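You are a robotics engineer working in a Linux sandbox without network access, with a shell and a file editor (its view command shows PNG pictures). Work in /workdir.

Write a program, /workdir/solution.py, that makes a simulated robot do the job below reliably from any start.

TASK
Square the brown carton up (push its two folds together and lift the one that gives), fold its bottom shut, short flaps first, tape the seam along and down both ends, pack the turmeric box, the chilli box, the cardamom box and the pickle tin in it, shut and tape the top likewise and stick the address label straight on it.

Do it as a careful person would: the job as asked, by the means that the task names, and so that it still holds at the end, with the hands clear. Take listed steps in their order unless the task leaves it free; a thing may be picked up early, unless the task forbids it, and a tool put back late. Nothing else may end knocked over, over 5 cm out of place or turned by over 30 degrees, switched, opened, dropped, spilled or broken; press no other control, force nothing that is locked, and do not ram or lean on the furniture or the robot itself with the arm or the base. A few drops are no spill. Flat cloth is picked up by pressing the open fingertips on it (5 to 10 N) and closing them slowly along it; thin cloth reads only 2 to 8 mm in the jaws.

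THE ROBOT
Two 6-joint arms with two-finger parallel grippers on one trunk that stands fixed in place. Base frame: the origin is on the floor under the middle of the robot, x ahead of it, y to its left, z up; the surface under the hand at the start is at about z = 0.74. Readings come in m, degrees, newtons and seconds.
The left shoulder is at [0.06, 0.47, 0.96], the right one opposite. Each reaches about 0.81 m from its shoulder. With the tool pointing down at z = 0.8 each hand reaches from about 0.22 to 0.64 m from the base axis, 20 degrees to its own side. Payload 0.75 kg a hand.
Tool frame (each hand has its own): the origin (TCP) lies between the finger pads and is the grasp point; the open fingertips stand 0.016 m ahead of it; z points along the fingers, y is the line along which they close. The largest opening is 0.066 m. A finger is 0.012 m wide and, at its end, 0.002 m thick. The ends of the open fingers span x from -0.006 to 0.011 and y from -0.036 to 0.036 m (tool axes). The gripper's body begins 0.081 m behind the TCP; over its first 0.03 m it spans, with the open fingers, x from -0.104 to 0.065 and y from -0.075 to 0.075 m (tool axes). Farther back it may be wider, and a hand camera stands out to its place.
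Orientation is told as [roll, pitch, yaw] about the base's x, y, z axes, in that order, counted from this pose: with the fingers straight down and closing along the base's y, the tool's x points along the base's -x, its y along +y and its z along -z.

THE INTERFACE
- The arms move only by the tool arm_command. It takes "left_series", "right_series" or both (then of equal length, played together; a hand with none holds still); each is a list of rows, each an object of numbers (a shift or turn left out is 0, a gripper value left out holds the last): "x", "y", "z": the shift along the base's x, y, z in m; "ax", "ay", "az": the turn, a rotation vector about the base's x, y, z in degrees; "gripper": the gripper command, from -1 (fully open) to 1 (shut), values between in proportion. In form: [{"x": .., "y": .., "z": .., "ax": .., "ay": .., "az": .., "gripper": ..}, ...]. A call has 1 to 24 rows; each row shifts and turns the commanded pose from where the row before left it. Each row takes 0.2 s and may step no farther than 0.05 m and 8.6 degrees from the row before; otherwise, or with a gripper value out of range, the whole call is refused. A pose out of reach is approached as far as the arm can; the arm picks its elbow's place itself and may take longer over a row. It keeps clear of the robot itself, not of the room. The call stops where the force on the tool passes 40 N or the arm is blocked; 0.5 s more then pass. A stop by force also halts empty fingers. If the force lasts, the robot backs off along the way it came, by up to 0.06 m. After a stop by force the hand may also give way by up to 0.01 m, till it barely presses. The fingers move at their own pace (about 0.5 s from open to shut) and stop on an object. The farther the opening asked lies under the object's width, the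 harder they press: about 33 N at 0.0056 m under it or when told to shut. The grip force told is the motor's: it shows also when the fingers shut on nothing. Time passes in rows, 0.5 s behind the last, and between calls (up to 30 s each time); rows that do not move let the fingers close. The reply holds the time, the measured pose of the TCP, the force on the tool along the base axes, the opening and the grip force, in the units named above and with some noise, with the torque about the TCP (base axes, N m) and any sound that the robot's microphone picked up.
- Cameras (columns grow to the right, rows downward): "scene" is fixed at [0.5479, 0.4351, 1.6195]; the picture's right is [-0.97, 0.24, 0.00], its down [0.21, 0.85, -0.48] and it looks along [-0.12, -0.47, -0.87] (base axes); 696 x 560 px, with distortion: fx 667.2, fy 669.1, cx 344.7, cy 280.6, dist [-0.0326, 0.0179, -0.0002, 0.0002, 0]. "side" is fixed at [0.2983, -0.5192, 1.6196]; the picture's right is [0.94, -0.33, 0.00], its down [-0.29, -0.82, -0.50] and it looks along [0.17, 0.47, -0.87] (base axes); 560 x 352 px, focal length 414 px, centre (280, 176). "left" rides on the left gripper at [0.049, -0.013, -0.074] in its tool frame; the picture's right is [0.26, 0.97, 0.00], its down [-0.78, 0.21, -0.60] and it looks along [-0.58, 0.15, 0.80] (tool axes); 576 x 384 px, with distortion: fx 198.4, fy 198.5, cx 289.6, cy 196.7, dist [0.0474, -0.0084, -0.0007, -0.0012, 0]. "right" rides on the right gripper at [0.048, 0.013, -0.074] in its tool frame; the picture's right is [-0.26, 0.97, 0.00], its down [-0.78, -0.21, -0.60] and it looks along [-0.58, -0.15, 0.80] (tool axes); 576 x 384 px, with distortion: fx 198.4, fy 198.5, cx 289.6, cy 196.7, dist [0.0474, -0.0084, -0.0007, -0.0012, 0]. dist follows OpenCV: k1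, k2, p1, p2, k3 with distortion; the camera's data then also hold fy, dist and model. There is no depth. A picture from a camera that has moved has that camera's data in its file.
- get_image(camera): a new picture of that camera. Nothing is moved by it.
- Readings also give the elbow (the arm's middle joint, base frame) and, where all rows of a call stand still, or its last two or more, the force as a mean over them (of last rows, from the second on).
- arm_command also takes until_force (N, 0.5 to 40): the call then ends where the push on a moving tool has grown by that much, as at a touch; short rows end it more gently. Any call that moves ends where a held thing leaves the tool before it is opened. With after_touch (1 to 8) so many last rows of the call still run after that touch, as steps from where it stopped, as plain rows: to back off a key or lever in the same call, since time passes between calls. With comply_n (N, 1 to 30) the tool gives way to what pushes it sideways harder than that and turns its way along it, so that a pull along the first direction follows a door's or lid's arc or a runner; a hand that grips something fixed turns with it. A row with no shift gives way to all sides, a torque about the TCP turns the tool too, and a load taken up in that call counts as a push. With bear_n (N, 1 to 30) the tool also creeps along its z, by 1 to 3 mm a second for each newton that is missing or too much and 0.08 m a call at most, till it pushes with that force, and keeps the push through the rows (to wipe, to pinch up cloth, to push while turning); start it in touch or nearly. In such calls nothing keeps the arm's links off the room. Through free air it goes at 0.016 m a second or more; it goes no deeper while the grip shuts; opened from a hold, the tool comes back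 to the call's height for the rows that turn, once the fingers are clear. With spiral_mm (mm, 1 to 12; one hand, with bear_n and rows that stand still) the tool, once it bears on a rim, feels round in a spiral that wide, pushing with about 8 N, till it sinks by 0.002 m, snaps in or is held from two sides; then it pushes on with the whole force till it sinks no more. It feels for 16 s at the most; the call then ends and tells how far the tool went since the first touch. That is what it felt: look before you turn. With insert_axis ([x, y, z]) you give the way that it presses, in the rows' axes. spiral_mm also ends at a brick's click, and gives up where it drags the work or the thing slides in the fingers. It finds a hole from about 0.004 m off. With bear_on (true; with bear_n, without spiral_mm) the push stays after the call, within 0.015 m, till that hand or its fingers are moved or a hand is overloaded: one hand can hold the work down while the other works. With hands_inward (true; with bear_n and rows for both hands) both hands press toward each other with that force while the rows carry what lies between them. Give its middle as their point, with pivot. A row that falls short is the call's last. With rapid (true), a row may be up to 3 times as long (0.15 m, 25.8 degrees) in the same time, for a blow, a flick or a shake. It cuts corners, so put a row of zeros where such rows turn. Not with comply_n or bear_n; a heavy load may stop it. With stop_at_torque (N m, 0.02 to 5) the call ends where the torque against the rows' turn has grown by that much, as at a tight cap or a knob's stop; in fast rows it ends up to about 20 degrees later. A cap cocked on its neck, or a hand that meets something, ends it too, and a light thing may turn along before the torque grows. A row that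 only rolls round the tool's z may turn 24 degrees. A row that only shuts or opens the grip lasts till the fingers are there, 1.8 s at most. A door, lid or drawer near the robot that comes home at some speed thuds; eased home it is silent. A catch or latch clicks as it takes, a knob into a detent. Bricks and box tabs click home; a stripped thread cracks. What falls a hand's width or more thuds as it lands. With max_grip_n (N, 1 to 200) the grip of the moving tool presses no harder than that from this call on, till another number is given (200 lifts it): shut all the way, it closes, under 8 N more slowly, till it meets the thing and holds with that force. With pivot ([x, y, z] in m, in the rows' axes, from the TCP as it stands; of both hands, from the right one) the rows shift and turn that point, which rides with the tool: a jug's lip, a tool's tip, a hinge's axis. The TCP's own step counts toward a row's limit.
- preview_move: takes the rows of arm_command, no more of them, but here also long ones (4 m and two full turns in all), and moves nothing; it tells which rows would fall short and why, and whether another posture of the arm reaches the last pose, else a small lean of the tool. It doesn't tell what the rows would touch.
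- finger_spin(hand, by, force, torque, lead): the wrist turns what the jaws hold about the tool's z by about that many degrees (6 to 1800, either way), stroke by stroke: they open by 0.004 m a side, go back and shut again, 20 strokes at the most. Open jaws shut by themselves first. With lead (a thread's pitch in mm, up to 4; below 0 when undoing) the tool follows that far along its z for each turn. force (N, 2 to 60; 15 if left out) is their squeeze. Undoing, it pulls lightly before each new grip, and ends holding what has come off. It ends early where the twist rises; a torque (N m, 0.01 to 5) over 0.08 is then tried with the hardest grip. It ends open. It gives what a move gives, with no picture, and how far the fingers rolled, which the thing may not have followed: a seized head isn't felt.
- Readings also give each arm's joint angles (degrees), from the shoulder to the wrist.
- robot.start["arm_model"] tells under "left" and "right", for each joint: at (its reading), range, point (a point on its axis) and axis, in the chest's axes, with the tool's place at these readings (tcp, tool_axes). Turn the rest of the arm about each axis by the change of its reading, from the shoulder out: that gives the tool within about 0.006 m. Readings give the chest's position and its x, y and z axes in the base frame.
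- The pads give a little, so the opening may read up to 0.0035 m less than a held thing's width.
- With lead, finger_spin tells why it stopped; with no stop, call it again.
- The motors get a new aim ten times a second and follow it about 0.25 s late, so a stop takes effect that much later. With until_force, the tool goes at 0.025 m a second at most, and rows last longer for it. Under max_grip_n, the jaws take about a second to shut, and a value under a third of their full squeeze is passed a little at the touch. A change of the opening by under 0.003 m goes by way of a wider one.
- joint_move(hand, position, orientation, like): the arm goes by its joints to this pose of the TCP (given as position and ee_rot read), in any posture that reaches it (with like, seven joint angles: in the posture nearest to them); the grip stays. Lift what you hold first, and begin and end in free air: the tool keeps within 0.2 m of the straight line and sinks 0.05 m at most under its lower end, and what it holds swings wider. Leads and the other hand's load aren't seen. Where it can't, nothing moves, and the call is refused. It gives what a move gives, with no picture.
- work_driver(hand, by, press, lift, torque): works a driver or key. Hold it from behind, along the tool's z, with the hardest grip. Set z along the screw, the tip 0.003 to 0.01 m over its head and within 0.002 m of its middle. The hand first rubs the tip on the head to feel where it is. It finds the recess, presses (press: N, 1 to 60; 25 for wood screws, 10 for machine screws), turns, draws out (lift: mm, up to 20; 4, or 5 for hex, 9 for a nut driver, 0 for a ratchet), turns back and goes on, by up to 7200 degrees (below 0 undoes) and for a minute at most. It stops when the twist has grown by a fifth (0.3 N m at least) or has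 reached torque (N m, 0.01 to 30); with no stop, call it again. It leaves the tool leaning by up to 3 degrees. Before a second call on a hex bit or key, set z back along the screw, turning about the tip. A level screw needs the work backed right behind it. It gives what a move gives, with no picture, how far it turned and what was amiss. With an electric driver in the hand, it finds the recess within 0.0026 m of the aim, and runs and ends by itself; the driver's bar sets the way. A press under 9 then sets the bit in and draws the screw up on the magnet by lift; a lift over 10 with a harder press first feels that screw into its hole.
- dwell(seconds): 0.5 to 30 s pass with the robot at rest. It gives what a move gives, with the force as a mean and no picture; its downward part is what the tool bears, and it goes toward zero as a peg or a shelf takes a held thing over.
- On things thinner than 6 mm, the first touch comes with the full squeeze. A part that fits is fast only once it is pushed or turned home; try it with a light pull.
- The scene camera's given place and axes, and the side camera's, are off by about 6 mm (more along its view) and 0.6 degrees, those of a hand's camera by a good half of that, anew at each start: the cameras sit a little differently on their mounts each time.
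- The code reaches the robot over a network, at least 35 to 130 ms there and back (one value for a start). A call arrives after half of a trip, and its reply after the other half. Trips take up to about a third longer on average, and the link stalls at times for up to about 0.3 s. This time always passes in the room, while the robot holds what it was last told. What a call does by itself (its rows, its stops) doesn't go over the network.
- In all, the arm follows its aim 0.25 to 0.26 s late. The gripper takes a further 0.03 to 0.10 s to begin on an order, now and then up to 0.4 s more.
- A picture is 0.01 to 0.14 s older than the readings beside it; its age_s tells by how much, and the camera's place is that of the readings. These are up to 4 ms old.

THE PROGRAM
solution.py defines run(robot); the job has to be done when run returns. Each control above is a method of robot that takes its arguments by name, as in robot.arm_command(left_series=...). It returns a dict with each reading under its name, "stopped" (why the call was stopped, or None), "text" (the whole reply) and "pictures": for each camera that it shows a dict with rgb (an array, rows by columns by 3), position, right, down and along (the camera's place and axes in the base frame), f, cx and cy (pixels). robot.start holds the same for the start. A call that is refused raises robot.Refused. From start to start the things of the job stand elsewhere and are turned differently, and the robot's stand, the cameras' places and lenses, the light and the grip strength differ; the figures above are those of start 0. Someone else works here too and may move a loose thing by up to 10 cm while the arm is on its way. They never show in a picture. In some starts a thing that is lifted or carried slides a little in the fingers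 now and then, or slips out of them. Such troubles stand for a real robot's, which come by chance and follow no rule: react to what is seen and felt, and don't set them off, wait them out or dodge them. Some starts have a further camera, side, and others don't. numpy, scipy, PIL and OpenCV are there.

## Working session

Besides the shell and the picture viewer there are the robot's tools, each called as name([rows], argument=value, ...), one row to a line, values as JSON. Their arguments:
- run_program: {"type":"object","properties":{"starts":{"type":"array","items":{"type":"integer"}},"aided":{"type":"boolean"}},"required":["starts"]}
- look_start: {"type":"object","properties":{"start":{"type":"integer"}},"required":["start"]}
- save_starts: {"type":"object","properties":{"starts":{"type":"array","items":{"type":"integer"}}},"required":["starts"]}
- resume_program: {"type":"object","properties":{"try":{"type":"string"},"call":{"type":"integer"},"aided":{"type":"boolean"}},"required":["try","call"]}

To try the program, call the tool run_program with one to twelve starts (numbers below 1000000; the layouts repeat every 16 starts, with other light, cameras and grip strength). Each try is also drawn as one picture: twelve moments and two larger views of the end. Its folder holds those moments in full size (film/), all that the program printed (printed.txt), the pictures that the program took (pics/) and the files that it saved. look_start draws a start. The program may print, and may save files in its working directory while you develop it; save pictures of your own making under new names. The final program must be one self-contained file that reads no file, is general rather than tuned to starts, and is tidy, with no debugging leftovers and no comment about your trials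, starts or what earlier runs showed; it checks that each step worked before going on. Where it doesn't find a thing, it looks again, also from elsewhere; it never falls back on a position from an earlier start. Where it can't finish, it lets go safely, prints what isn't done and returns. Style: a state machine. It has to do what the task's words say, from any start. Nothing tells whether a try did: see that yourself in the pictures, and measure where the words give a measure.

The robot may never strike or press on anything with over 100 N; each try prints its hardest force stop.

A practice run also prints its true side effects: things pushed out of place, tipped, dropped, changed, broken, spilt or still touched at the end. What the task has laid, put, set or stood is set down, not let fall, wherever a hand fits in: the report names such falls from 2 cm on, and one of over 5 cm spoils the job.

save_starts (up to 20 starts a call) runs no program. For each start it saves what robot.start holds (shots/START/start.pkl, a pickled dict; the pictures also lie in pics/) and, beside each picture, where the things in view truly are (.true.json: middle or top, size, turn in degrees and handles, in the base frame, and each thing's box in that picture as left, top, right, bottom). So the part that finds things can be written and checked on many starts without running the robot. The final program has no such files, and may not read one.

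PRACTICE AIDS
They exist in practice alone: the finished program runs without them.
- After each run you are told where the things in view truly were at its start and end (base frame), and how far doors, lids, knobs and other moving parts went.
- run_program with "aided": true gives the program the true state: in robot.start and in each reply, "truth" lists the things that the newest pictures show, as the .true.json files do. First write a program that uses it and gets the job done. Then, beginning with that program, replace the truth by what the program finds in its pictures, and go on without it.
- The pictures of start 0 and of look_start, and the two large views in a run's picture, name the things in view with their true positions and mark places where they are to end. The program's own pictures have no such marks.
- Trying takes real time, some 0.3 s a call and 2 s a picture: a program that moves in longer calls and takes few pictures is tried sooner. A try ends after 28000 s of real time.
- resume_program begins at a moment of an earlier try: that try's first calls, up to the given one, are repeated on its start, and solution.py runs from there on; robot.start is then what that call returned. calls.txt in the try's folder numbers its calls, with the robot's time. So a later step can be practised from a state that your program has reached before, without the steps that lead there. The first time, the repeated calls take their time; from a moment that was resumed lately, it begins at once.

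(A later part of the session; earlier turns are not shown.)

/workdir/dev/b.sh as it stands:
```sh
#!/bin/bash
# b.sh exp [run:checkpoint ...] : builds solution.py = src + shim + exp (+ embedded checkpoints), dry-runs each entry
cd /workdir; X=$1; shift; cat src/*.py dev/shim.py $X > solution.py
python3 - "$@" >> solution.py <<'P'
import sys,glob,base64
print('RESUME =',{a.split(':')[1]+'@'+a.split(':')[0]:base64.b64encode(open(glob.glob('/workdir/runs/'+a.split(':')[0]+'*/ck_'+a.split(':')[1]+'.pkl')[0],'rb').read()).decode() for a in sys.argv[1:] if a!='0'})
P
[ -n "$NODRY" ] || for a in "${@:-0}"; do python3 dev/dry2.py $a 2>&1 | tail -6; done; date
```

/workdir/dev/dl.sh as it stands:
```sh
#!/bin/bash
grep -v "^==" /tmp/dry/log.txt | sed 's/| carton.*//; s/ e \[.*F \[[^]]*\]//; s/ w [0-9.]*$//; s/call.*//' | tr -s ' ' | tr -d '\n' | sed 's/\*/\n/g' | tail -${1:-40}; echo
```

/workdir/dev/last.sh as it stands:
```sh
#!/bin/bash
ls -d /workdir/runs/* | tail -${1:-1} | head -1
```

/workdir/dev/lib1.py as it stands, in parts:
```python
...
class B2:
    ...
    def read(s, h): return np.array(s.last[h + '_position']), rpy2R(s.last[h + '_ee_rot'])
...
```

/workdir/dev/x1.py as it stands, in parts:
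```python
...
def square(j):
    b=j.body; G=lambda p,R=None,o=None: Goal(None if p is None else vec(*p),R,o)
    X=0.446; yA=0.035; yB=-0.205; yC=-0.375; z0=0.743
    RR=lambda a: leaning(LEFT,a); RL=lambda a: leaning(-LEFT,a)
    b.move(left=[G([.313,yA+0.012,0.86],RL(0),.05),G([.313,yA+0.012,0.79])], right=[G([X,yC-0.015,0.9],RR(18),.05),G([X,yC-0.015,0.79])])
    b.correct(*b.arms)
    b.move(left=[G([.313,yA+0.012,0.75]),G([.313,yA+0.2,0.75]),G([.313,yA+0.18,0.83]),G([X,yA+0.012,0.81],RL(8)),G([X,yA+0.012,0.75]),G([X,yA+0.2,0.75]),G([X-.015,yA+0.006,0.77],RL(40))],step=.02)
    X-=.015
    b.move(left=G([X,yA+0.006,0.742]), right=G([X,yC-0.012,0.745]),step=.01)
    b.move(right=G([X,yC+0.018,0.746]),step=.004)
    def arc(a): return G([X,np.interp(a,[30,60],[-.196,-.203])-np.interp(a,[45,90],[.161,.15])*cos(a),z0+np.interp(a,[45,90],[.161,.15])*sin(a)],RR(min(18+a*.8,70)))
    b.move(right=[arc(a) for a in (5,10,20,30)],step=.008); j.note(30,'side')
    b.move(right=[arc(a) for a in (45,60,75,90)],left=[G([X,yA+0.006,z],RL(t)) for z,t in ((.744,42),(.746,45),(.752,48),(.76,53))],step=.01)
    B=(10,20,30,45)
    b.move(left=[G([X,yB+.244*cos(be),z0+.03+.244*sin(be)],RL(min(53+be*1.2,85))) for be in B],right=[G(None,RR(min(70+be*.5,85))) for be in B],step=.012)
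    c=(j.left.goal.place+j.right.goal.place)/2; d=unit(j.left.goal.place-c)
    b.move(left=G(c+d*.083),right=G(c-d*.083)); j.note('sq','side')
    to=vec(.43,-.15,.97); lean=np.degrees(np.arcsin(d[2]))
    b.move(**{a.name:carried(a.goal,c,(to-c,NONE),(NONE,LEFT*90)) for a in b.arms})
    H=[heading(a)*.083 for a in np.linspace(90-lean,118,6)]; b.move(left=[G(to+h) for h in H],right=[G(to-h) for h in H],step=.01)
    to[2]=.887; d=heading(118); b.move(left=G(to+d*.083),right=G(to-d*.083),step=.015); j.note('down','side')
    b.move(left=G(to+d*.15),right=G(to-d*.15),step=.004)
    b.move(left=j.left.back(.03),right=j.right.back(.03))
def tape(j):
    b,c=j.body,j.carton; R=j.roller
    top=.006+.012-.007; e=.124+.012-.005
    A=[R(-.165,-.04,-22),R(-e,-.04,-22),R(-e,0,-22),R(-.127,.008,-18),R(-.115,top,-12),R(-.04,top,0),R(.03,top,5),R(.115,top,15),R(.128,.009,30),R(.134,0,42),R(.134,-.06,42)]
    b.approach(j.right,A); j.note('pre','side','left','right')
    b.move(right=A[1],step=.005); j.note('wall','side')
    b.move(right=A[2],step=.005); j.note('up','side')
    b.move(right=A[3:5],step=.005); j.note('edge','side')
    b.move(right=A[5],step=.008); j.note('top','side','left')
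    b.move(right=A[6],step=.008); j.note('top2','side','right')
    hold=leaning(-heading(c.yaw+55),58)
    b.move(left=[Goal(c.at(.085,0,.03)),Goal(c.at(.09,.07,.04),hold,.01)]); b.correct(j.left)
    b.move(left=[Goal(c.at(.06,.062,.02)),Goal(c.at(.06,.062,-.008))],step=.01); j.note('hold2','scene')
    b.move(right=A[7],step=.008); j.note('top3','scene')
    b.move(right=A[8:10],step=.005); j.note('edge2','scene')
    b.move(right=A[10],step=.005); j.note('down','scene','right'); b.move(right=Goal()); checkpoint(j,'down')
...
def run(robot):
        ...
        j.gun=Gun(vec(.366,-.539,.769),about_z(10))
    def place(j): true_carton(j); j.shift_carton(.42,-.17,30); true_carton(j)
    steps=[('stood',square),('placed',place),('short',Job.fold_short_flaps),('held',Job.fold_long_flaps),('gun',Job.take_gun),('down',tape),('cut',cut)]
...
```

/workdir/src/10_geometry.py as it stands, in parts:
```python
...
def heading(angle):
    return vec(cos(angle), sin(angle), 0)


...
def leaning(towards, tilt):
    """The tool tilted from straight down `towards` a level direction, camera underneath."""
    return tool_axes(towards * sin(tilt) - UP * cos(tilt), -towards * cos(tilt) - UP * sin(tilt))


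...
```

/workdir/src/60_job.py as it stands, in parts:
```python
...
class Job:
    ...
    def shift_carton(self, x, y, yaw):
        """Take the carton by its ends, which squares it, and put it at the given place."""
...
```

```bash
cd /workdir && python3 - <<'P'
s=open('dev/x1.py').read()
s=s.replace("A=[R(-.165,-.04,-22),R(-e,-.04,-22),R(-e,0,-22),R(-.127,.008,-18),R(-.115,top,-12),R(-.04,top,0),R(.03,top,5),R(.115,top,15),R(.128,.009,30),R(.134,0,42),R(.134,-.06,42)]",
"A=[R(-.165,-.04,12),R(-e,-.04,12),R(-e,0,12),R(-.127,.008,12),R(-.115,top,12),R(-.04,top,12),R(.03,top,12),R(.115,top,15),R(.128,.009,28),R(.134,0,38),R(.134,-.06,38)]")
s=s.replace("j.shift_carton(.42,-.17,30)","j.shift_carton(.42,-.17,20)").replace("hold=leaning(-heading(c.yaw+55),58)","hold=leaning(-heading(c.yaw+58),62)")
open('dev/x1.py','w').write(s)
P
dev/b.sh dev/x1.py; dev/dl.sh 40; cat dev/dry2.py; cat dev/lg.sh dev/pv.sh
```

```text
dry ok, t 229.2
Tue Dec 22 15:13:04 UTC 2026

 30  l [0.428 0.044 0.727] q [ 36 49 86 63 38 -99] r [ 0.427 -0.336 0.821] q [ 0 23 114 49 59 -125]
 sq  l [ 0.429 -0.036 0.927] q [ 36 42 87 113 61 -131] r [ 0.428 -0.196 0.891] q [ 10 35 112 90 84 -145]
 down  l [ 0.387 -0.074 0.872] q [ 41 54 81 120 69 -50] r [ 0.464 -0.222 0.874] q [ 5 47 98 86 93 -52]
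 see  l [0.359 0.018 0.884] q [ 34 44 104 118 79 -61] r [ 0.498 -0.314 0.875] q [ -6 51 88 77 101 -46]
 see  l [ 0.368 -0.026 0.887] q [ 50 28 108 142 30 -148] r [ 0.468 -0.312 0.88 ] q [ -1 40 86 52 94 -127]
 short  l [ 0.396 -0.105 0.881] q [ 55 44 61 15 41 -18] r [ 0.439 -0.234 0.901] q [ 11 27 94 47 79 -116]
 pinch  l [ 0.425 -0.068 0.872] q [ 50 42 66 21 39 -27] r [ 0.474 -0.279 0.893] q [ 26 14 100 -5 51 10]
 fold right  l [ 0.425 -0.068 0.872] q [ 50 42 66 21 39 -27] r [ 0.426 -0.261 0.938] q [ 1 39 96 72 105 -61]
 fold left  l [ 0.417 -0.076 0.921] q [ 49 41 95 -22 -45 -52] r [ 0.426 -0.261 0.938] q [ 1 39 96 72 105 -61]
 creased  l [ 0.419 -0.011 0.969] q [ 43 29 108 -29 -48 -13] r [ 0.426 -0.261 0.938] q [ 1 39 96 72 105 -61]
 straddle  l [ 0.393 -0.094 0.926] q [ 54 38 64 16 41 -19] r [ 0.426 -0.261 0.938] q [ 1 39 96 72 105 -61]
 held  l [ 0.391 -0.094 0.886] q [ 55 40 68 18 36 -21] r [ 0.441 -0.306 0.939] q [ -3 41 92 69 110 -60]
 gun  l [ 0.391 -0.094 0.886] q [ 55 40 68 18 36 -21] r [ 0.417 -0.531 0.926] q [-11 -1 118 3 52 -22]
 pre  l [ 0.391 -0.094 0.886] q [ 55 40 68 18 36 -21] r [ 0.47 -0.325 0.864] q [ 26 -9 115 -31 27 -157]
 wall  l [ 0.391 -0.094 0.886] q [ 55 40 68 18 36 -21] r [ 0.462 -0.291 0.87 ] q [ 33 -8 113 -40 31 -145]
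 up  l [ 0.391 -0.094 0.886] q [ 55 40 68 18 36 -21] r [ 0.463 -0.291 0.923] q [ 33 -11 107 -33 37 -153]
 edge  l [ 0.391 -0.094 0.886] q [ 55 40 68 18 36 -21] r [ 0.457 -0.276 0.921] q [ 36 -9 105 -34 40 -150]
 top  l [ 0.391 -0.094 0.886] q [ 55 40 68 18 36 -21] r [ 0.431 -0.205 0.921] q [ 48 -4 99 -44 48 -135]
 top2  l [ 0.391 -0.094 0.886] q [ 55 40 68 18 36 -21] r [ 0.407 -0.139 0.921] q [ 58 2 91 -49 56 -127]
 hold2  l [ 0.456 -0.094 0.896] q [ 39 59 42 65 63 -83] r [ 0.407 -0.139 0.921] q [ 58 2 91 -49 56 -127]
 top3  l [ 0.456 -0.094 0.896] q [ 39 59 42 65 63 -83] r [ 0.377 -0.06 0.92 ] q [ 69 16 73 -52 68 -124]
 edge2  l [ 0.456 -0.094 0.896] q [ 39 59 42 65 63 -83] r [ 0.37 -0.043 0.909] q [ 78 43 38 -63 90 -141]
 down  l [ 0.456 -0.094 0.896] q [ 39 59 42 65 63 -83] r [ 0.37 -0.045 0.847] q [ 78 42 52 -64 84 -130]
 tilt30  l [ 0.456 -0.094 0.896] q [ 39 59 42 65 63 -83] r [ 0.371 -0.041 0.856] q [ 76 33 63 -61 77 -123]
 tilt20  l [ 0.456 -0.094 0.896] q [ 39 59 42 65 63 -83] r [ 0.369 -0.037 0.856] q [ 73 24 74 -58 68 -116]
 out  l [ 0.456 -0.094 0.896] q [ 39 59 42 65 63 -83] r [ 0.358 -0.009 0.858] q [ 75 30 63 -57 73 -120]
 away  l [ 0.456 -0.094 0.896] q [ 39 59 42 65 63 -83] r [0.354 0.001 0.958] q [ 76 36 33 -53 88 -138]
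import sys,os,pickle,numpy as np,json,glob,types
os.makedirs('/tmp/dry',exist_ok=True); os.chdir('/tmp/dry')
M=types.ModuleType('solution'); sys.modules['solution']=M; exec(compile(open('/workdir/solution.py').read(),'/workdir/solution.py','exec'),M.__dict__)
class Fake:
    class Refused(Exception): pass
    def __init__(s):
        s.start=pickle.load(open('/workdir/shots/%s/start.pkl'%os.environ.get('ST',0),'rb'))
        if sys.argv[1]!='0':
            r,c=sys.argv[1].split(':'); n,_,last=M._U(open(glob.glob(f'/workdir/runs/{r}*/ck_{c}.pkl')[0],'rb')).load(); s.start.update(last); print('resume',sys.argv[1],'call',n)
        s.L=dict(s.start); s.A={h:M.Arm(h) for h in ('left','right')}; s.q={h:np.delete(s.start[h+'_joint angles'],2) for h in s.A}
        for a in s.A.values(): a.point=np.zeros(3); a.LOW=a.LOW-4; a.HIGH=a.HIGH+4
        s.c={h:s.A[h].pose(s.q[h]) for h in s.A}
    def arm_command(s,**k):
        for h,a in s.A.items():
            for r in k.get(h+'_series',[]):
                s.c[h]=M.Goal(s.c[h].place+[r.get(x,0) for x in 'xyz'],M.turn([r.get('a'+x,0) for x in 'xyz'])@s.c[h].axes)
                s.q[h]=min(a.postures(s.c[h]),key=lambda q:abs(q-s.q[h]).sum())
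                if 'gripper' in r: s.L[h+'_gripper_width']=round((1-r['gripper'])*.033,4)
            s.L[h+'_joint angles']=list(np.insert(s.q[h],2,0))
        s.L['t']=round(s.L['t']+.2*len(k.get('left_series') or k.get('right_series'))+.8,1); s.L['stopped']=None
        return dict(s.L)
    def dwell(s,**k): return dict(s.L)
    def get_image(s,**k): return {'pictures':s.start.get('pictures'),'truth':json.load(open('/workdir/shots/%s/pics/000_scene.true.json'%os.environ.get('ST',0)))['things']}
M.DRY=True; F=Fake(); M.run(F); print('dry ok, t',F.L['t'])
#!/bin/bash
R=$(/workdir/dev/last.sh); date; echo $R; cat $R/log.txt; ls $R/pics | grep png | sed 's/.png//' | tr '\n' ' '; tail -1 $R/calls.txt
#!/bin/bash
# pv.sh n cols scale [pattern] : montage of the last n pictures of the last run
cd /workdir; P=$(dev/last.sh)/pics; python3 dev/mont.py v/a.png $2 $3 $(ls $P/*$4*.png | tail -$1 | sed "s/\$/$5/")
```

run_program(starts=[0], aided=true)

```text
start 0: the program crashed; ended at 29 s after 11 calls; force stops 0; side effects: pa carton left is still touched; pa label is still touched; pa carton right bottom is still touched; picture: runs/026_start0/film.png
truly, at the start (base frame, m): brown carton middle [0.446, -0.085, 0.742], turned -90.0 degrees; turmeric box middle [0.313, 0.108, 0.757], turned -90.0 degrees; brown carton inside top [0.401, -0.085, 0.828], turned -90.0 degrees; chilli box middle [0.371, 0.229, 0.757], turned -142.0 degrees; cardamom box middle [0.453, 0.101, 0.755], turned 70.0 degrees; pickle tin middle [0.473, 0.26, 0.761], turned 174.0 degrees; address label middle [0.566, 0.165, 0.815], turned -90.0 degrees; brown carton left bottom flap middle [0.356, -0.05, 0.749], turned to 0.0 degrees (shut 90.0, open 0.0); brown carton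 front bottom flap middle [0.352, -0.085, 0.742], turned to 0.0 degrees (shut 90.0, open 0.0); brown carton left wall middle [0.446, -0.05, 0.749], turned to 2.0 degrees (shut 90.0, open 0.0); brown carton back bottom flap middle [0.352, -0.255, 0.752], turned to 0.0 degrees (shut 90.0, open 0.0); brown carton back wall middle [0.446, -0.255, 0.752], turned to 178.0 degrees (shut 90.0, open 0.0); brown carton left top flap middle [0.536, -0.05, 0.749], turned to 0.0 degrees (shut 90.0, open 0.0); brown carton front top flap middle [0.54, -0.085, 0.742], turned to 0.0 degrees (shut 90.0, open 0.0); brown carton back top flap middle [0.54, -0.255, 0.752], turned to 0.0 degrees (shut 90.0, open 0.0); label feeder middle [0.592, 0.165, 0.777], turned -90.0 degrees
truly, at the end (base frame, m): brown carton middle [0.461, -0.057, 0.785], turned -87.0 degrees; turmeric box middle [0.273, 0.278, 0.757], turned -89.0 degrees; brown carton inside top [0.415, -0.027, 0.866], turned -87.0 degrees; chilli box middle [0.375, 0.261, 0.757], turned -150.0 degrees; cardamom box middle [0.449, 0.256, 0.755], turned 70.0 degrees; pickle tin middle [0.484, 0.313, 0.761], turned 154.0 degrees; address label middle [0.566, 0.165, 0.818], turned -90.0 degrees; brown carton left wall middle [0.459, -0.021, 0.779], turned to 2.4 degrees (shut 90.0, open 0.0); brown carton right wall middle [0.469, -0.246, 0.863], turned to 2.4 degrees (shut 90.0, open 0.0); brown carton right bottom flap middle [0.379, -0.25, 0.864], turned to 0.3 degrees (shut 90.0, open 0.0); brown carton left bottom flap middle [0.369, -0.025, 0.779], turned to 0.0 degrees (shut 90.0, open 0.0); brown carton back wall middle [0.468, -0.211, 0.857], turned to 177.7 degrees (shut 90.0, open 0.0); brown carton left top flap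 middle [0.549, -0.017, 0.779], turned to 0.0 degrees (shut 90.0, open 0.0); brown carton back bottom flap middle [0.374, -0.215, 0.857], turned to 0.0 degrees (shut 90.0, open 0.0); brown carton right top flap middle [0.559, -0.242, 0.863], turned to -0.0 degrees (shut 90.0, open 0.0); brown carton front bottom flap middle [0.367, -0.061, 0.785], turned to 0.0 degrees (shut 90.0, open 0.0)
truly, parts that move: brown carton left bottom flap turns from 90 (shut) to 0 (open) degrees: 0 at the start, 0 to 0 on the way, 0 at the end; brown carton front bottom flap turns from 90 (shut) to 0 (open) degrees: 0 at the start, 0 to 0 on the way, 0 at the end; brown carton left wall turns from 90 (shut) to 0 (open) degrees: 2 at the start, 2 to 2.4 on the way, 2.4 at the end; brown carton back bottom flap turns from 90 (shut) to 0 (open) degrees: 0 at the start, 0 to 0 on the way, 0 at the end; brown carton back wall turns from 90 (shut) to 0 (open) degrees: 178 at the start, 177.7 to 178 on the way, 177.7 at the end; brown carton left top flap turns from 90 (shut) to 0 (open) degrees: 0 at the start, 0 to 0 on the way, 0 at the end; brown carton front top flap turns from 90 (shut) to 0 (open) degrees: 0 at the start, 0 to 0 on the way, 0 at the end; brown carton back top flap turns from 90 (shut) to 0 (open) degrees: 0 at the start, 0 to 0 on the way, 0 at the end
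Traceback (most recent call last):
  File "solution.py", line 727, in run
    f(j); j.body.move(right=Goal()); checkpoint(j,n)
    ~^^^
  File "solution.py", line 686, in square
    b.move(right=[arc(a) for a in (45,60,75,90)],left=[G([X,yA+0.006,z],RL(t)) for z,t in ((.744,42),(.746,45),(.752,48),(.76,53))],step=.01)
    ~~~~~~^^^^^^^^^^^^^^^^^^^^^^^^^^^^^^^^^^^^^^^^^^^^^^^^^^^^^^^^^^^^^^^^^^^^^^^^^^^^^^^^^^^^^^^^^^^^^^^^^^^^^^^^^^^^^^^^^^^^^^^^^^^^^^^^^^^
  File "solution.py", line 321, in move
    raise Trouble("a move was stopped")
<run_path>.Trouble: a move was stopped
```

```bash
cd /workdir && dev/lg.sh
```

```text
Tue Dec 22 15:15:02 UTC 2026
/workdir/runs/026_start0
* 30 call 10 t 25.6  lw=2 | carton [0.449, -0.079, 0.765] y-89.0 t11 | pe gun [0.455, -0.506, 0.769] y10.0 t0
   l [0.433 0.043 0.746] e [2 2 4] [0 0 1] F [-8 11 12] q [ 36  47  87  65  38 -99] w 0.0496
   r [ 0.435 -0.36   0.82 ] e [  4 -25  -4] [-1  0 -2] F [  0 -14  -1] q [  -3   23  115   48   58 -124] w 0.0499
  !! arm_command 11 28.6 stopped in row 12 (right hand): the arm was blocked (hand on something outside); the commanded pose is now the measured one | 
000_left 000_right 000_scene 000_side 014_side 11 28.6 s arm_command
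```

```bash
cd /workdir && cat dev/e16.py; cat runs/024_start0/log.txt | head -40; ls runs/026_start0/film
```

```text
Z=np.array([0,0,1.])
def run(robot):
    b = B2(robot)
    (square if b.last['t']<5 else tape)(b)
def square(b):
    X=0.446; yA=0.035; yB=-0.205; yC=-0.375; z0=0.743
    RR=lambda a: frame([0,sn(a),-cs(a)],[0,-1,-1])
    RL=lambda a: frame([0,-sn(a),-cs(a)],[0,1,-1])
    b.go(left=[([.313,yA+0.012,0.86],RL(0),.05),([.313,yA+0.012,0.79],None)], right=[([X,yC-0.015,0.9],RR(18),.05),([X,yC-0.015,0.79],None)])
    b.fix('left','right')
    b.go(left=[([.313,yA+0.012,0.75],None),([.313,yA+0.2,0.75],None),([.313,yA+0.18,0.83],None),([X,yA+0.012,0.81],RL(5)),([X,yA+0.012,0.75],None),([X,yA+0.2,0.75],None),([X-.015,yA+0.006,0.77],RL(20))],v=.02)
    X-=.015
    b.go(left=([X,yA+0.006,0.742],None), right=([X,yC-0.012,0.745],None),v=.01,tag='down')
    b.go(right=([X,yC+0.018,0.746],None),v=.004); b.show('push')
    yB=-.196; r=.161
    def arc(a,r=r): return ([X,yB-r*cs(a),z0+r*sn(a)],RR(min(18+a*.8,70)))
    b.go(right=[arc(a) for a in (5,10,20,30)],v=.008,tag=30)
    b.go(left=([X,yA+0.006,0.745],RL(46)),right=arc(45),v=.008,tag=45)
    yB=-.203
    b.go(right=[arc(a,.158) for a in (60,75)],v=.01,tag=75)
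    b.go(left=([X,yA+0.006,0.755],RL(53)),right=[arc(a,.158) for a in (90,)],v=.01,tag=90); look(b,90,'side')
    b.go(right=arc(90,.145),v=.005); look(b,'90b','side')
    for be in (10,20,30,45):
        b.go(left=([X,yB+.244*cs(be),z0+.025+.244*sn(be)],RL(min(53+be*1.2,85))),right=(None,RR(min(70+be*.5,85))),v=.012,tag=be); look(b,be,'side')
    b.go(left=by(b,'left',[0,-.006,0]),right=by(b,'right',[0,.006,0]),tag='sq',still=2); look(b,'sq','side','scene')
    c=(b.goal('left')[0]+b.goal('right')[0])/2
    carry(b,c,[([.41-c[0],-.11-c[1],.97-c[2]],[0,0,0]),([0,0,0],[0,45,0])],tag='r45'); look(b,'r45','side')
    carry(b,[.41,-.11,.97],[([0,0,0],[0,45,0])],tag='r90'); look(b,'r90','side')
    carry(b,[.41,-.11,.97],[([0,0,.889-.97],[0,0,0])],v=.015,tag='down'); look(b,'down','side')
    for bes in ((40,30,20),(10,3)):
        W={'left':[],'right':[]}
        for be in bes:
            d=np.array([.025+.244*sn(be)-.145,.244*cs(be),0])/2
            W['left'].append((np.array([.41,-.11,.887])+d,None)); W['right'].append((np.array([.41,-.11,.887])-d,None))
        b.go(**W,v=.01,tag=be); look(b,be,'side')
    b.go(left=by(b,'left',[0,.03,0]),right=by(b,'right',[0,-.03,0]),v=.005); look(b,'rel','side','scene')
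def tlook(b,tag,*cams):
    th=look(b,tag,*cams)
    for n in th:
        if 'tape' in n: log('   ',{k:v for k,v in th[n].items() if k!='box'})
    return th
def tape(b):
    R=b.goal('right')[1]
    b.go(right=(None,None,.03)); b.go(right=by(b,'right',-.07*R[:,2]+.02*Z),v=.015); th=look(b,'Krel','scene')
    psi=th['brown carton']['yaw']+90; S=np.array([-sn(psi),cs(psi),0]); T=np.array([cs(psi),sn(psi),0])
    C=np.array(th['brown carton']['centre'])+.087*T+.047*Z
    if th['brown carton']['tilt']==0: psi=16; S=np.array([-sn(psi),cs(psi),0]); T=np.array([cs(psi),sn(psi),0]); C=np.array([.408,-.076,.923])
    P=lambda s,t,z: C+s*S+t*T+z*Z
    RL=lambda a: frame(-S*sn(a)-Z*cs(a),S-Z)
    RS=lambda a: frame(S*sn(a)-Z*cs(a),-S-Z)
    arc=lambda s,g,a,r,o=0: P(s,g*(.089-r*sn(a)-o),.006+r*cs(a))
    b.go(right=by(b,'right',.06*Z),left=by(b,'left',.04*Z))
    b.go(right=b.J('right',(P(-.04,.035,.11),RS(50),.066))); b.go(left=b.J('left',(P(.04,-.035,.11),RL(50),.066))); b.fix('left','right')
    A=(15,30,45,60,75,90)
    b.go(right=[(arc(-.04,1,a,.055,.034),None) for a in A],left=[(arc(.04,-1,a,.055,.034),None) for a in A],v=.01,tag='both'); look(b,'both','scene')
    b.go(right=(P(-.04,0,-.008),None)); b.go(left=[(P(.04,0,.02),None),(P(.085,0,.02),None),(P(.085,0,-.012),None)],v=.012,tag='hold')
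    b.go(right=(P(-.08,0,.1),None)); th=look(b,'held','scene')
    U=np.array([cs(10),sn(10),0]); V=np.cross(Z,U); G0=np.array([.366,-.539,.769]); G=G0+.048*U-.007*Z; Rg=frame(-Z*cs(13)+U*sn(13),-U)
    b.pt['right']=np.zeros(3)
    b.go(right=b.J('right',(G+.25*Z,Rg,.045))); b.go(right=(G+.07*Z,None)); b.fix('right'); b.go(right=(G,None),v=.012); b.go(right=(None,None,0),tag='grip')
    b.go(right=(G+.15*Z,None),v=.012,still=3,tag='lift'); tlook(b,'lift','right')
    M=np.column_stack([U,V,Z]).T@Rg; b.pt['right']=Rg.T@(G0+.236*U-.0325*V-G)
    def GR(f):
        u=-Z*cs(f)-S*sn(f); v=-S*cs(f)+Z*sn(f); return np.column_stack([u,v,np.cross(u,v)])@M
    b.go(right=by(b,'right',.1*Z)); b.go(right=b.J('right',(P(-.2,0,0),GR(-25)))); b.go(right=(P(-.16,0,-.03),None)); b.fix('right',tag='pre'); tlook(b,'pre','right','side','scene')
    b.go(right=(P(-.128,0,-.03),None),v=.005,still=2,tag='wall'); tlook(b,'wall','side')
    b.go(right=(P(-.128,0,.0),None),v=.005,still=2,tag='up'); tlook(b,'up','side')
    b.go(right=[(P(-.125,0,.01),GR(-15)),(P(-.11,0,.012),GR(-5))],v=.005,w=1,still=2,tag='edge'); tlook(b,'edge','side')
    b.go(right=(P(-.04,0,.012),GR(-10)),v=.008,still=2,tag='top'); tlook(b,'top','side')
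    b.go(right=(P(.04,0,.012),GR(-10)),v=.008,still=2,tag='top2'); tlook(b,'top2','side','left')
    b.go(left=[(P(.1,0,.03),None),(P(.3,.03,.03),None)]); tlook(b,'free','scene')
    b.go(right=(P(.11,0,.012),None),v=.008,still=2,tag='top3'); tlook(b,'top3','scene')
    b.go(right=[(P(.125,0,.015),None),(P(.19,0,.005),GR(-15))],v=.008,still=2,tag='past'); tlook(b,'past','scene')
    b.go(right=(P(.18,0,-.035),GR(-15)),v=.008,still=2,tag='cut'); tlook(b,'cut','scene')
    b.go(right=(P(.2,0,.03),GR(-15)),v=.008,still=2,tag='away'); tlook(b,'away','scene','side')
down l t 18.9 [0.427 0.042 0.745] err [-4  1  3] [-0.  0.  0.] F [-11  11   9] q [ 42  49  74  23  47 -57] w 0.0495  
down r t 18.9 [ 0.431 -0.388  0.744] err [ 0 -1 -1] [-0. -0. -0.] F [2 0 4] q [   3   28  115   26   40 -107] w 0.05  
push l t 21.1 [0.429 0.042 0.745] err [-2  1  3] [-0.  0.  0.] F [-8 10  8] q [ 42  49  74  23  47 -57] w 0.0497  
push r t 21.1 [ 0.433 -0.373  0.744] err [  2 -16  -2] [-0. -0. -1.] F [-7 -9  3] q [   6   29  114   26   40 -104] w 0.05  
30 r t 24.1 [ 0.434 -0.348  0.824] err [  3 -12   0] [-1. -0. -2.] F [-1 -7 -2] q [  -1   23  115   49   58 -124] w 0.05  
45 l t 25.8 [0.434 0.048 0.747] err [3 7 2] [-0.  0.  1.] F [-1  6  9] q [  34   47   90   78   40 -114] w 0.0499  
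45 r t 25.8 [ 0.436 -0.319  0.86 ] err [ 5 -9  3] [-0. -1. -2.] F [-5 -3  2] q [  -2   22  114   60   66 -129] w 0.05  
75 r t 28.2 [ 0.441 -0.253  0.902] err [10 -9  7] [ 1. -0. -3.] F [ 0 -4  3] q [   3   25  114   77   74 -134] w 0.0496  
90 l t 29.8 [0.427 0.044 0.749] err [-4  3 -6] [0. 1. 1.] F [0 0 1] q [  33   48   93   90   44 -125] w 0.05  
90 r t 29.8 [ 0.436 -0.207  0.905] err [ 5 -4  4] [-0. -1. -2.] F [-4 -3 -1] q [  10   24  113   81   70 -133] w 0.0498  
LOOK 90  bbf=0 bw=88 fbf=1 lbf=0 ltf=0 lw=91 rbf=0 rtf=0 rw=91 | brown carton [0.442, -0.082, 0.746] yaw -91.0 tilt 2 
LOOK 90b  bbf=0 bw=87 fbf=1 lbf=0 ltf=0 lw=92 rbf=0 rtf=0 rw=92 | brown carton [0.443, -0.082, 0.746] yaw -91.0 tilt 2 
10 l t 32.9 [0.428 0.038 0.807] err [-3  1 -4] [0. 1. 1.] F [ 7 -3 -8] q [  31   44   96  101   53 -134] w 0.05  
10 r t 32.9 [ 0.435 -0.204  0.884] err [ 4 -1 -4] [-1.  1. -2.] F [1 0 2] q [  10   30  113   85   74 -139] w 0.0498  
LOOK 10  bbf=0 bw=75 fbf=1 lbf=0 ltf=0 lw=104 rbf=0 rtf=0 rw=104 | brown carton [0.443, -0.08, 0.775] yaw -91.0 tilt 16 
20 l t 34.5 [0.43  0.027 0.849] err [-1  1 -3] [0. 1. 1.] F [ 3 -1 -1] q [  31   44   97  111   63 -140] w 0.05  
20 r t 34.5 [ 0.436 -0.206  0.884] err [ 5 -3 -4] [-0.  1. -2.] F [-2 -1  3] q [   9   33  113   89   78 -142] w 0.0498  
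LOOK 20  bbf=0 bw=67 fbf=1 lbf=0 ltf=0 lw=112 rbf=0 rtf=0 rw=112 | brown carton [0.445, -0.084, 0.796] yaw -92.0 tilt 27 
30 l t 35.9 [0.432 0.008 0.887] err [ 1 -1 -3] [0. 1. 1.] F [ 0  2 -4] q [  32   44   94  116   67 -140] w 0.05  
30 r t 35.9 [ 0.436 -0.205  0.884] err [ 5 -2 -4] [-0.  1. -2.] F [-6 -1  4] q [   8   36  113   92   83 -145] w 0.0498  
LOOK 30  bbf=0 bw=58 fbf=1 lbf=0 ltf=0 lw=121 rbf=0 rtf=0 rw=121 | brown carton [0.444, -0.092, 0.815] yaw -93.0 tilt 37 
45 l t 37.8 [ 0.433 -0.031  0.937] err [ 2  0 -3] [-0.  1.  1.] F [-1  1 -4] q [  36   40   89  116   61 -132] w 0.0499  
45 r t 37.8 [ 0.437 -0.205  0.884] err [ 6 -2 -4] [-0.  1. -2.] F [-5 -1  4] q [   8   36  113   92   83 -145] w 0.0498  
LOOK 45  bbf=0 bw=45 fbf=1 lbf=0 ltf=0 lw=134 rbf=0 rtf=0 rw=134 | brown carton [0.443, -0.107, 0.841] yaw -96.0 tilt 53 
sq l t 39.0 [ 0.437 -0.034  0.938] err [ 6  3 -2] [-0.  1.  2.] F [-8 12  4] q [  36   41   88  116   61 -131] w 0.0499  
sq r t 39.0 [ 0.441 -0.206  0.883] err [10 -9 -5] [-0.  1. -3.] F [-6 -6  2] q [   8   36  113   93   82 -146] w 0.0498  
LOOK sq  bbf=0 bw=45 fbf=1 lbf=0 ltf=0 lw=135 rbf=0 rtf=0 rw=135 | brown carton [0.448, -0.108, 0.841] yaw -95.0 tilt 54 
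r45 l t 41.9 [ 0.438 -0.027  0.987] err [ 9  3 -1] [1. 1. 3.] F [-8  9  2] q [ 34  36  85 109  62 -78] w 0.0499  
r45 r t 41.9 [ 0.402 -0.199  0.948] err [11 -9 -3] [-2.  1. -3.] F [ 6 -4 -7] q [ 10  23 119  90  83 -94] w 0.0499  
LOOK r45  bbf=0 bw=45 fbf=1 ftf=0 lbf=0 ltf=0 lw=135 rbf=0 rtf=0 rw=135 | brown carton [0.374, -0.103, 0.909] yaw -136.0 tilt 64 
r90 l t 44.2 [ 0.447 -0.026  0.968] err [11  4 -2] [2. 1. 3.] F [-6  6  3] q [ 33  41  83 110  66 -36] w 0.0499  
r90 r t 44.2 [ 0.386 -0.195  0.966] err [ 3 -5 -4] [-2.  1. -0.] F [-1 -4 -6] q [ 11  22 119  89  87 -48] w 0.0499  
LOOK r90  bbf=0 bw=45 fbf=1 ftf=0 lbf=0 ltf=0 lw=135 rbf=0 rtf=0 rw=135 | brown carton [0.34, -0.097, 0.96] yaw -145.0 tilt 92 
down l t 46.0 [ 0.443 -0.026  0.886] err [ 7  4 -3] [2. 1. 2.] F [-5  5  4] q [ 33  51  82 114  69 -44] w 0.05  
down r t 46.0 [ 0.387 -0.192  0.888] err [ 3 -1 -1] [-2.  1. -0.] F [-5 -2  5] q [ 11  36 117  90  88 -60] w 0.0502  
LOOK down  bbf=0 bw=45 fbf=1 ftf=0 lbf=0 ltf=0 lw=134 rbf=0 rtf=0 rw=134 | brown carton [0.346, -0.088, 0.876] yaw -149.0 tilt 90 
20 l t 48.3 [0.39  0.003 0.886] err [-1 -2 -1] [2. 1. 1.] F [ 7 -4 -5] q [ 34  44  98 118  73 -54] w 0.05  
20 r t 48.3 [ 0.431 -0.224  0.884] err [ 2  1 -3] [-1.  0. -0.] F [-7  0  4] q [  5  40 108  85  91 -55] w 0.0499  
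LOOK 20  bbf=0 btf=0 bw=83 fbf=1 ftf=0 lw=96 rbf=0 rtf=0 rw=96 | brown carton [0.396, -0.033, 0.876] yaw -137.0 tilt 90 
3 l t 49.9 [0.355 0.01  0.888] err [-1 -2  1] [2. 1. 1.] F [ 6 -3 -5] q [ 36  40 107 121  74 -59] w 0.05  
00_0s.png
01_6s.png
02_6s.png
03_12s.png
04_12s.png
05_18s.png
06_18s.png
07_23s.png
08_23s.png
09_29s.png
10_29s.png
11_29s.png
```

View /workdir/runs/026_start0/film.png

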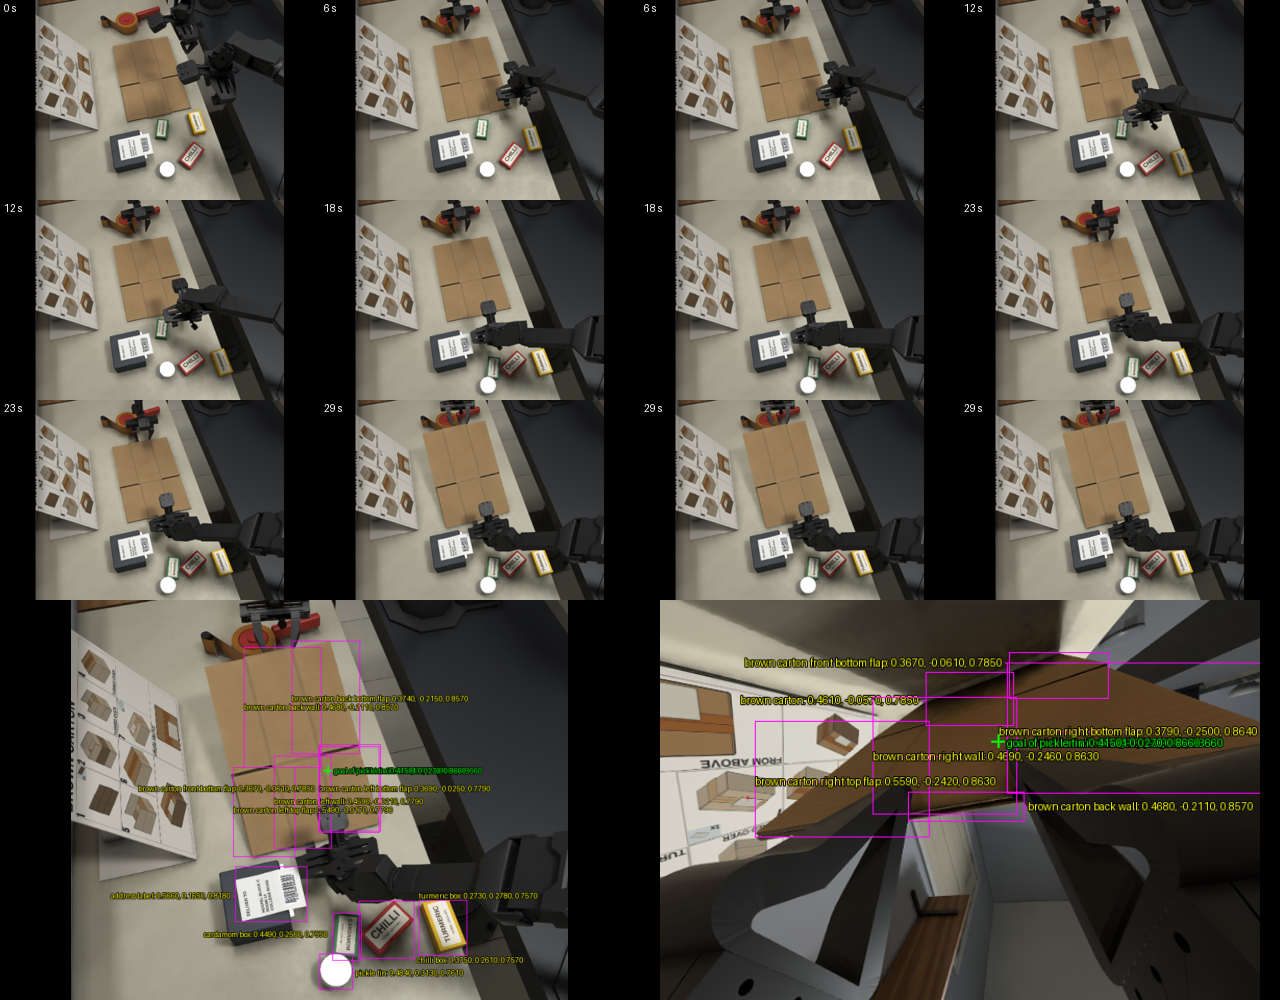

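```bash
cd /workdir && python3 - <<'P'
s=open('dev/x1.py').read()
s=s.replace("G([X-.015,yA+0.006,0.77],RL(40))","G([X-.015,yA+0.006,0.77],RL(18))").replace("yC+0.018,0.746","yC+0.024,0.746")
s=s.replace("((.744,42),(.746,45),(.752,48),(.76,53))","((.744,40),(.746,45),(.752,48),(.76,53))")
open('dev/x1.py','w').write(s)
P
dev/b.sh dev/x1.py
```

```text
dry ok, t 230.0
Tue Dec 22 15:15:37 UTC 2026
```

run_program(starts=[0], aided=true)

```text
start 0: the program crashed; ended at 141 s after 71 calls; force stops 0; side effects: none; picture: runs/027_start0/film.png
truly, at the start (base frame, m): brown carton middle [0.446, -0.085, 0.742], turned -90.0 degrees; turmeric box middle [0.313, 0.108, 0.757], turned -90.0 degrees; brown carton inside top [0.401, -0.085, 0.828], turned -90.0 degrees; chilli box middle [0.371, 0.229, 0.757], turned -142.0 degrees; cardamom box middle [0.453, 0.101, 0.755], turned 70.0 degrees; pickle tin middle [0.473, 0.26, 0.761], turned 174.0 degrees; address label middle [0.566, 0.165, 0.815], turned -90.0 degrees; brown carton left bottom flap middle [0.356, -0.05, 0.749], turned to 0.0 degrees (shut 90.0, open 0.0); brown carton front bottom flap middle [0.352, -0.085, 0.742], turned to 0.0 degrees (shut 90.0, open 0.0); brown carton left wall middle [0.446, -0.05, 0.749], turned to 2.0 degrees (shut 90.0, open 0.0); brown carton back bottom flap middle [0.352, -0.255, 0.752], turned to 0.0 degrees (shut 90.0, open 0.0); brown carton back wall middle [0.446, -0.255, 0.752], turned to 178.0 degrees (shut 90.0, open 0.0); brown carton left top flap middle [0.536, -0.05, 0.749], turned to 0.0 degrees (shut 90.0, open 0.0); brown carton front top flap middle [0.54, -0.085, 0.742], turned to 0.0 degrees (shut 90.0, open 0.0); brown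 carton back top flap middle [0.54, -0.255, 0.752], turned to 0.0 degrees (shut 90.0, open 0.0); label feeder middle [0.592, 0.165, 0.777], turned -90.0 degrees
truly, at the end (base frame, m): brown carton middle [0.426, 0.001, 0.742], turned -100.0 degrees; turmeric box middle [0.294, 0.261, 0.757], turned -54.0 degrees; brown carton inside top [0.382, 0.009, 0.829], turned -100.0 degrees; chilli box middle [0.378, 0.264, 0.757], turned -144.0 degrees; cardamom box middle [0.448, 0.255, 0.755], turned 71.0 degrees; pickle tin middle [0.483, 0.313, 0.761], turned 153.0 degrees; address label middle [0.566, 0.165, 0.815], turned -90.0 degrees; brown carton back top flap middle [0.487, -0.183, 0.757], turned to 0.2 degrees (shut 90.0, open 0.0); brown carton back wall middle [0.395, -0.166, 0.757], turned to 176.2 degrees (shut 90.0, open 0.0); brown carton back bottom flap middle [0.303, -0.149, 0.757], turned to 0.2 degrees (shut 90.0, open 0.0); red tape gun middle [0.455, -0.506, 0.769], turned 10.0 degrees; brown carton left top flap middle [0.521, 0.019, 0.751], turned to 0.0 degrees (shut 90.0, open 0.0); brown carton left wall middle [0.432, 0.036, 0.751], turned to 3.8 degrees (shut 90.0, open 0.0); brown carton front top flap middle [0.518, -0.016, 0.742], turned to -0.0 degrees (shut 90.0, open 0.0); brown carton left bottom flap middle [0.344, 0.052, 0.751], turned to 0.0 degrees (shut 90.0, open 0.0); label feeder middle [0.592, 0.165, 0.777], turned -90.0 degrees
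truly, parts that move: brown carton left bottom flap turns from 90 (shut) to 0 (open) degrees: 0 at the start, 0 to 0 on the way, 0 at the end; brown carton front bottom flap turns from 90 (shut) to 0 (open) degrees: 0 at the start, 0 to 0.1 on the way, -0 at the end; brown carton left wall turns from 90 (shut) to 0 (open) degrees: 2 at the start, 2 to 19.4 on the way, 3.8 at the end; brown carton back bottom flap turns from 90 (shut) to 0 (open) degrees: 0 at the start, 0 to 0.2 on the way, 0.2 at the end; brown carton back wall turns from 90 (shut) to 0 (open) degrees: 178 at the start, 160.6 to 178 on the way, 176.2 at the end; brown carton left top flap turns from 90 (shut) to 0 (open) degrees: 0 at the start, 0 to 0 on the way, 0 at the end; brown carton front top flap turns from 90 (shut) to 0 (open) degrees: 0 at the start, 0 to 0.2 on the way, -0 at the end; brown carton back top flap turns from 90 (shut) to 0 (open) degrees: 0 at the start, 0 to 0.2 on the way, 0.2 at the end
Traceback (most recent call last):
  File "solution.py", line 727, in run
    f(j); j.body.move(right=Goal()); checkpoint(j,n)
    ~^^^
  File "solution.py", line 572, in fold_long_flaps
    body.approach(self.left, [Goal(arc[0].place + UP * 0.05, pressing, WIDE)] + arc)
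    ~~~~~~~~~~~~~^^^^^^^^^^^^^^^^^^^^^^^^^^^^^^^^^^^^^^^^^^^^^^^^^^^^^^^^^^^^^^^^^^^
  File "solution.py", line 411, in approach
    self.swing(arm, q, path[0].opening)
    ~~~~~~~~~~^^^^^^^^^^^^^^^^^^^^^^^^^
  File "solution.py", line 374, in swing
    raise Trouble("the %s arm was stopped on its way" % arm.name)
<run_path>.Trouble: the left arm was stopped on its way
```

```bash
cd /workdir && dev/lg.sh
```

```text
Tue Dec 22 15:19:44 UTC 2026
/workdir/runs/027_start0
* 30 call 10 t 26.0  lw=8 | carton [0.45, -0.078, 0.761] y-89.0 t9 | pe gun [0.455, -0.506, 0.769] y10.0 t0
   l [0.432 0.045 0.744] e [1 4 2] [0 0 0] F [-8 10  9] q [ 42  49  72  20  50 -54] w 0.0496
   r [ 0.436 -0.358  0.821] e [  5 -23  -3] [-1  0 -3] F [ -1 -10  -3] q [  -3   23  114   48   58 -124] w 0.0501
* sq call 14 t 35.8  lw=17 | carton [0.443, -0.002, 0.785] y-93.0 t21
   l [ 0.433 -0.04   0.939] e [ 2 -2 -5] [0 2 1] F [-6  5  2] q [  37   41   87  115   60 -130] w 0.05
   r [ 0.434 -0.198  0.889] e [ 3 -1 -6] [-1  1 -1] F [-2 -1 -5] q [   9   35  113   92   82 -144] w 0.0501
* down call 18 t 44.8  lw=3 | carton [0.426, 0.001, 0.742] y-100.0 t0 | pe gun [0.455, -0.506, 0.769] y10.0 t0
   l [ 0.392 -0.077  0.88 ] e [ 1 -1 -7] [2 1 1] F [-4  5  3] q [ 42  51  83 121  65 -48] w 0.05
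   r [ 0.47  -0.222  0.88 ] e [ 1  1 -7] [-1  1  0] F [-8 -1  4] q [  5  45  97  85  91 -49] w 0.0499
== checkpoint stood call 21 t 50.5
* see call 22 t 50.5  lw=3 | carton [0.426, 0.001, 0.742] y-100.0 t0 | pe gun [0.455, -0.506, 0.769] y10.0 t0
   l [0.364 0.012 0.888] e [1 0 1] [2 1 1] F [ 4 -5 -5] q [ 35  41 105 120  74 -58] w 0.05
   r [ 0.505 -0.312  0.881] e [ 2  0 -6] [-1  1  0] F [-9  1  3] q [ -5  50  87  77 100 -44] w 0.0499
* see call 33 t 72.6  lw=3 | carton [0.426, 0.001, 0.742] y-100.0 t0 | pe gun [0.455, -0.506, 0.769] y10.0 t0
   l [ 0.371 -0.029  0.896] e [2 1 4] [ 2 -1  0] F [ 4 -6 -3] q [  51   27  106  141   26 -148] w 0.0598
   r [ 0.469 -0.308  0.887] e [-2  2 -5] [1 1 0] F [-10   0   2] q [  -1   39   85   53   95 -127] w 0.0601
== checkpoint placed call 35 t 73.5
* short call 40 t 89.9 
   l [ 0.396 -0.106  0.901] e [-1  1 -5] [0 0 0] F [0 0 3] q [ 55  42  62  15  39 -18] w 0.0598
   r [ 0.438 -0.236  0.904] e [-5 -3 -2] [-1  0  0] F [2 0 3] q [  11   26   94   46   79 -116] w 0.0601
* pinch call 48 t 104.5 
   l [ 0.423 -0.069  0.892] e [-4  2 -6] [0 0 0] F [0 0 0] q [ 50  39  68  22  38 -28] w 0.0251
   r [ 0.472 -0.278  0.889] e [-3  0 -4] [0 0 0] F [1 1 2] q [ 26  15 101  -5  51  10] w 0.0
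== checkpoint short call 51 t 107.8
* fold right call 59 t 122.1  lw=3 | carton [0.426, 0.001, 0.742] y-100.0 t0 | pe gun [0.455, -0.506, 0.769] y10.0 t0
   l [ 0.421 -0.07   0.891] e [-6  2 -7] [ 0  0 -1] F [0 1 0] q [ 51  39  68  22  38 -28] w 0.0251
   r [ 0.421 -0.264  0.942] e [-1 -1 -4] [0 0 0] F [-9 -1  2] q [  1  38  97  72 106 -62] w 0.0
* fold left call 66 t 134.5  lw=3 | carton [0.426, 0.001, 0.742] y-100.0 t0 | pe gun [0.455, -0.506, 0.769] y10.0 t0
   l [ 0.416 -0.073  0.945] e [-2  4  0] [ 2  1 -2] F [0 0 3] q [ 48  38  95 -29 -43 -47] w 0.0002
   r [ 0.422 -0.264  0.941] e [ 0 -1 -4] [0 0 0] F [-4  0  2] q [  1  38  97  72 106 -62] w 0.0
* creased call 70 t 138.5  lw=3 | carton [0.426, 0.001, 0.742] y-100.0 t0 | pe gun [0.455, -0.506, 0.769] y10.0 t0
   l [ 0.417 -0.011  0.981] e [-1  2  5] [ 0  0 -1] F [ 5 -6 -3] q [ 42  28 107 -33 -48  -9] w 0.0251
   r [ 0.422 -0.263  0.942] e [ 0  0 -4] [0 0 0] F [-3  0  1] q [  1  38  97  72 106 -62] w 0.0
  !! arm_command 71 140.7 None | t: 140.7 left_position: [0.5035, 0.0057, 1.0503] left_ee_rot: [53.9, -58.3, -105.8] left_ft_force: [-3.5, 5.7, 1.8] left_torque: [0.1, 0.01, 0.07] left_gripper_width: 0.0656 left_finger_force: 0.1 left_joint angles: [45.8, 22.5, 0.0, 87.3, -45.3, -2.
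000_left 000_right 000_scene 000_side 014_side 020_side 025_side 030_side 031_scene 044_side 045_scene 077_scene 085_scene 089_scene 71 140.7 s arm_command
```

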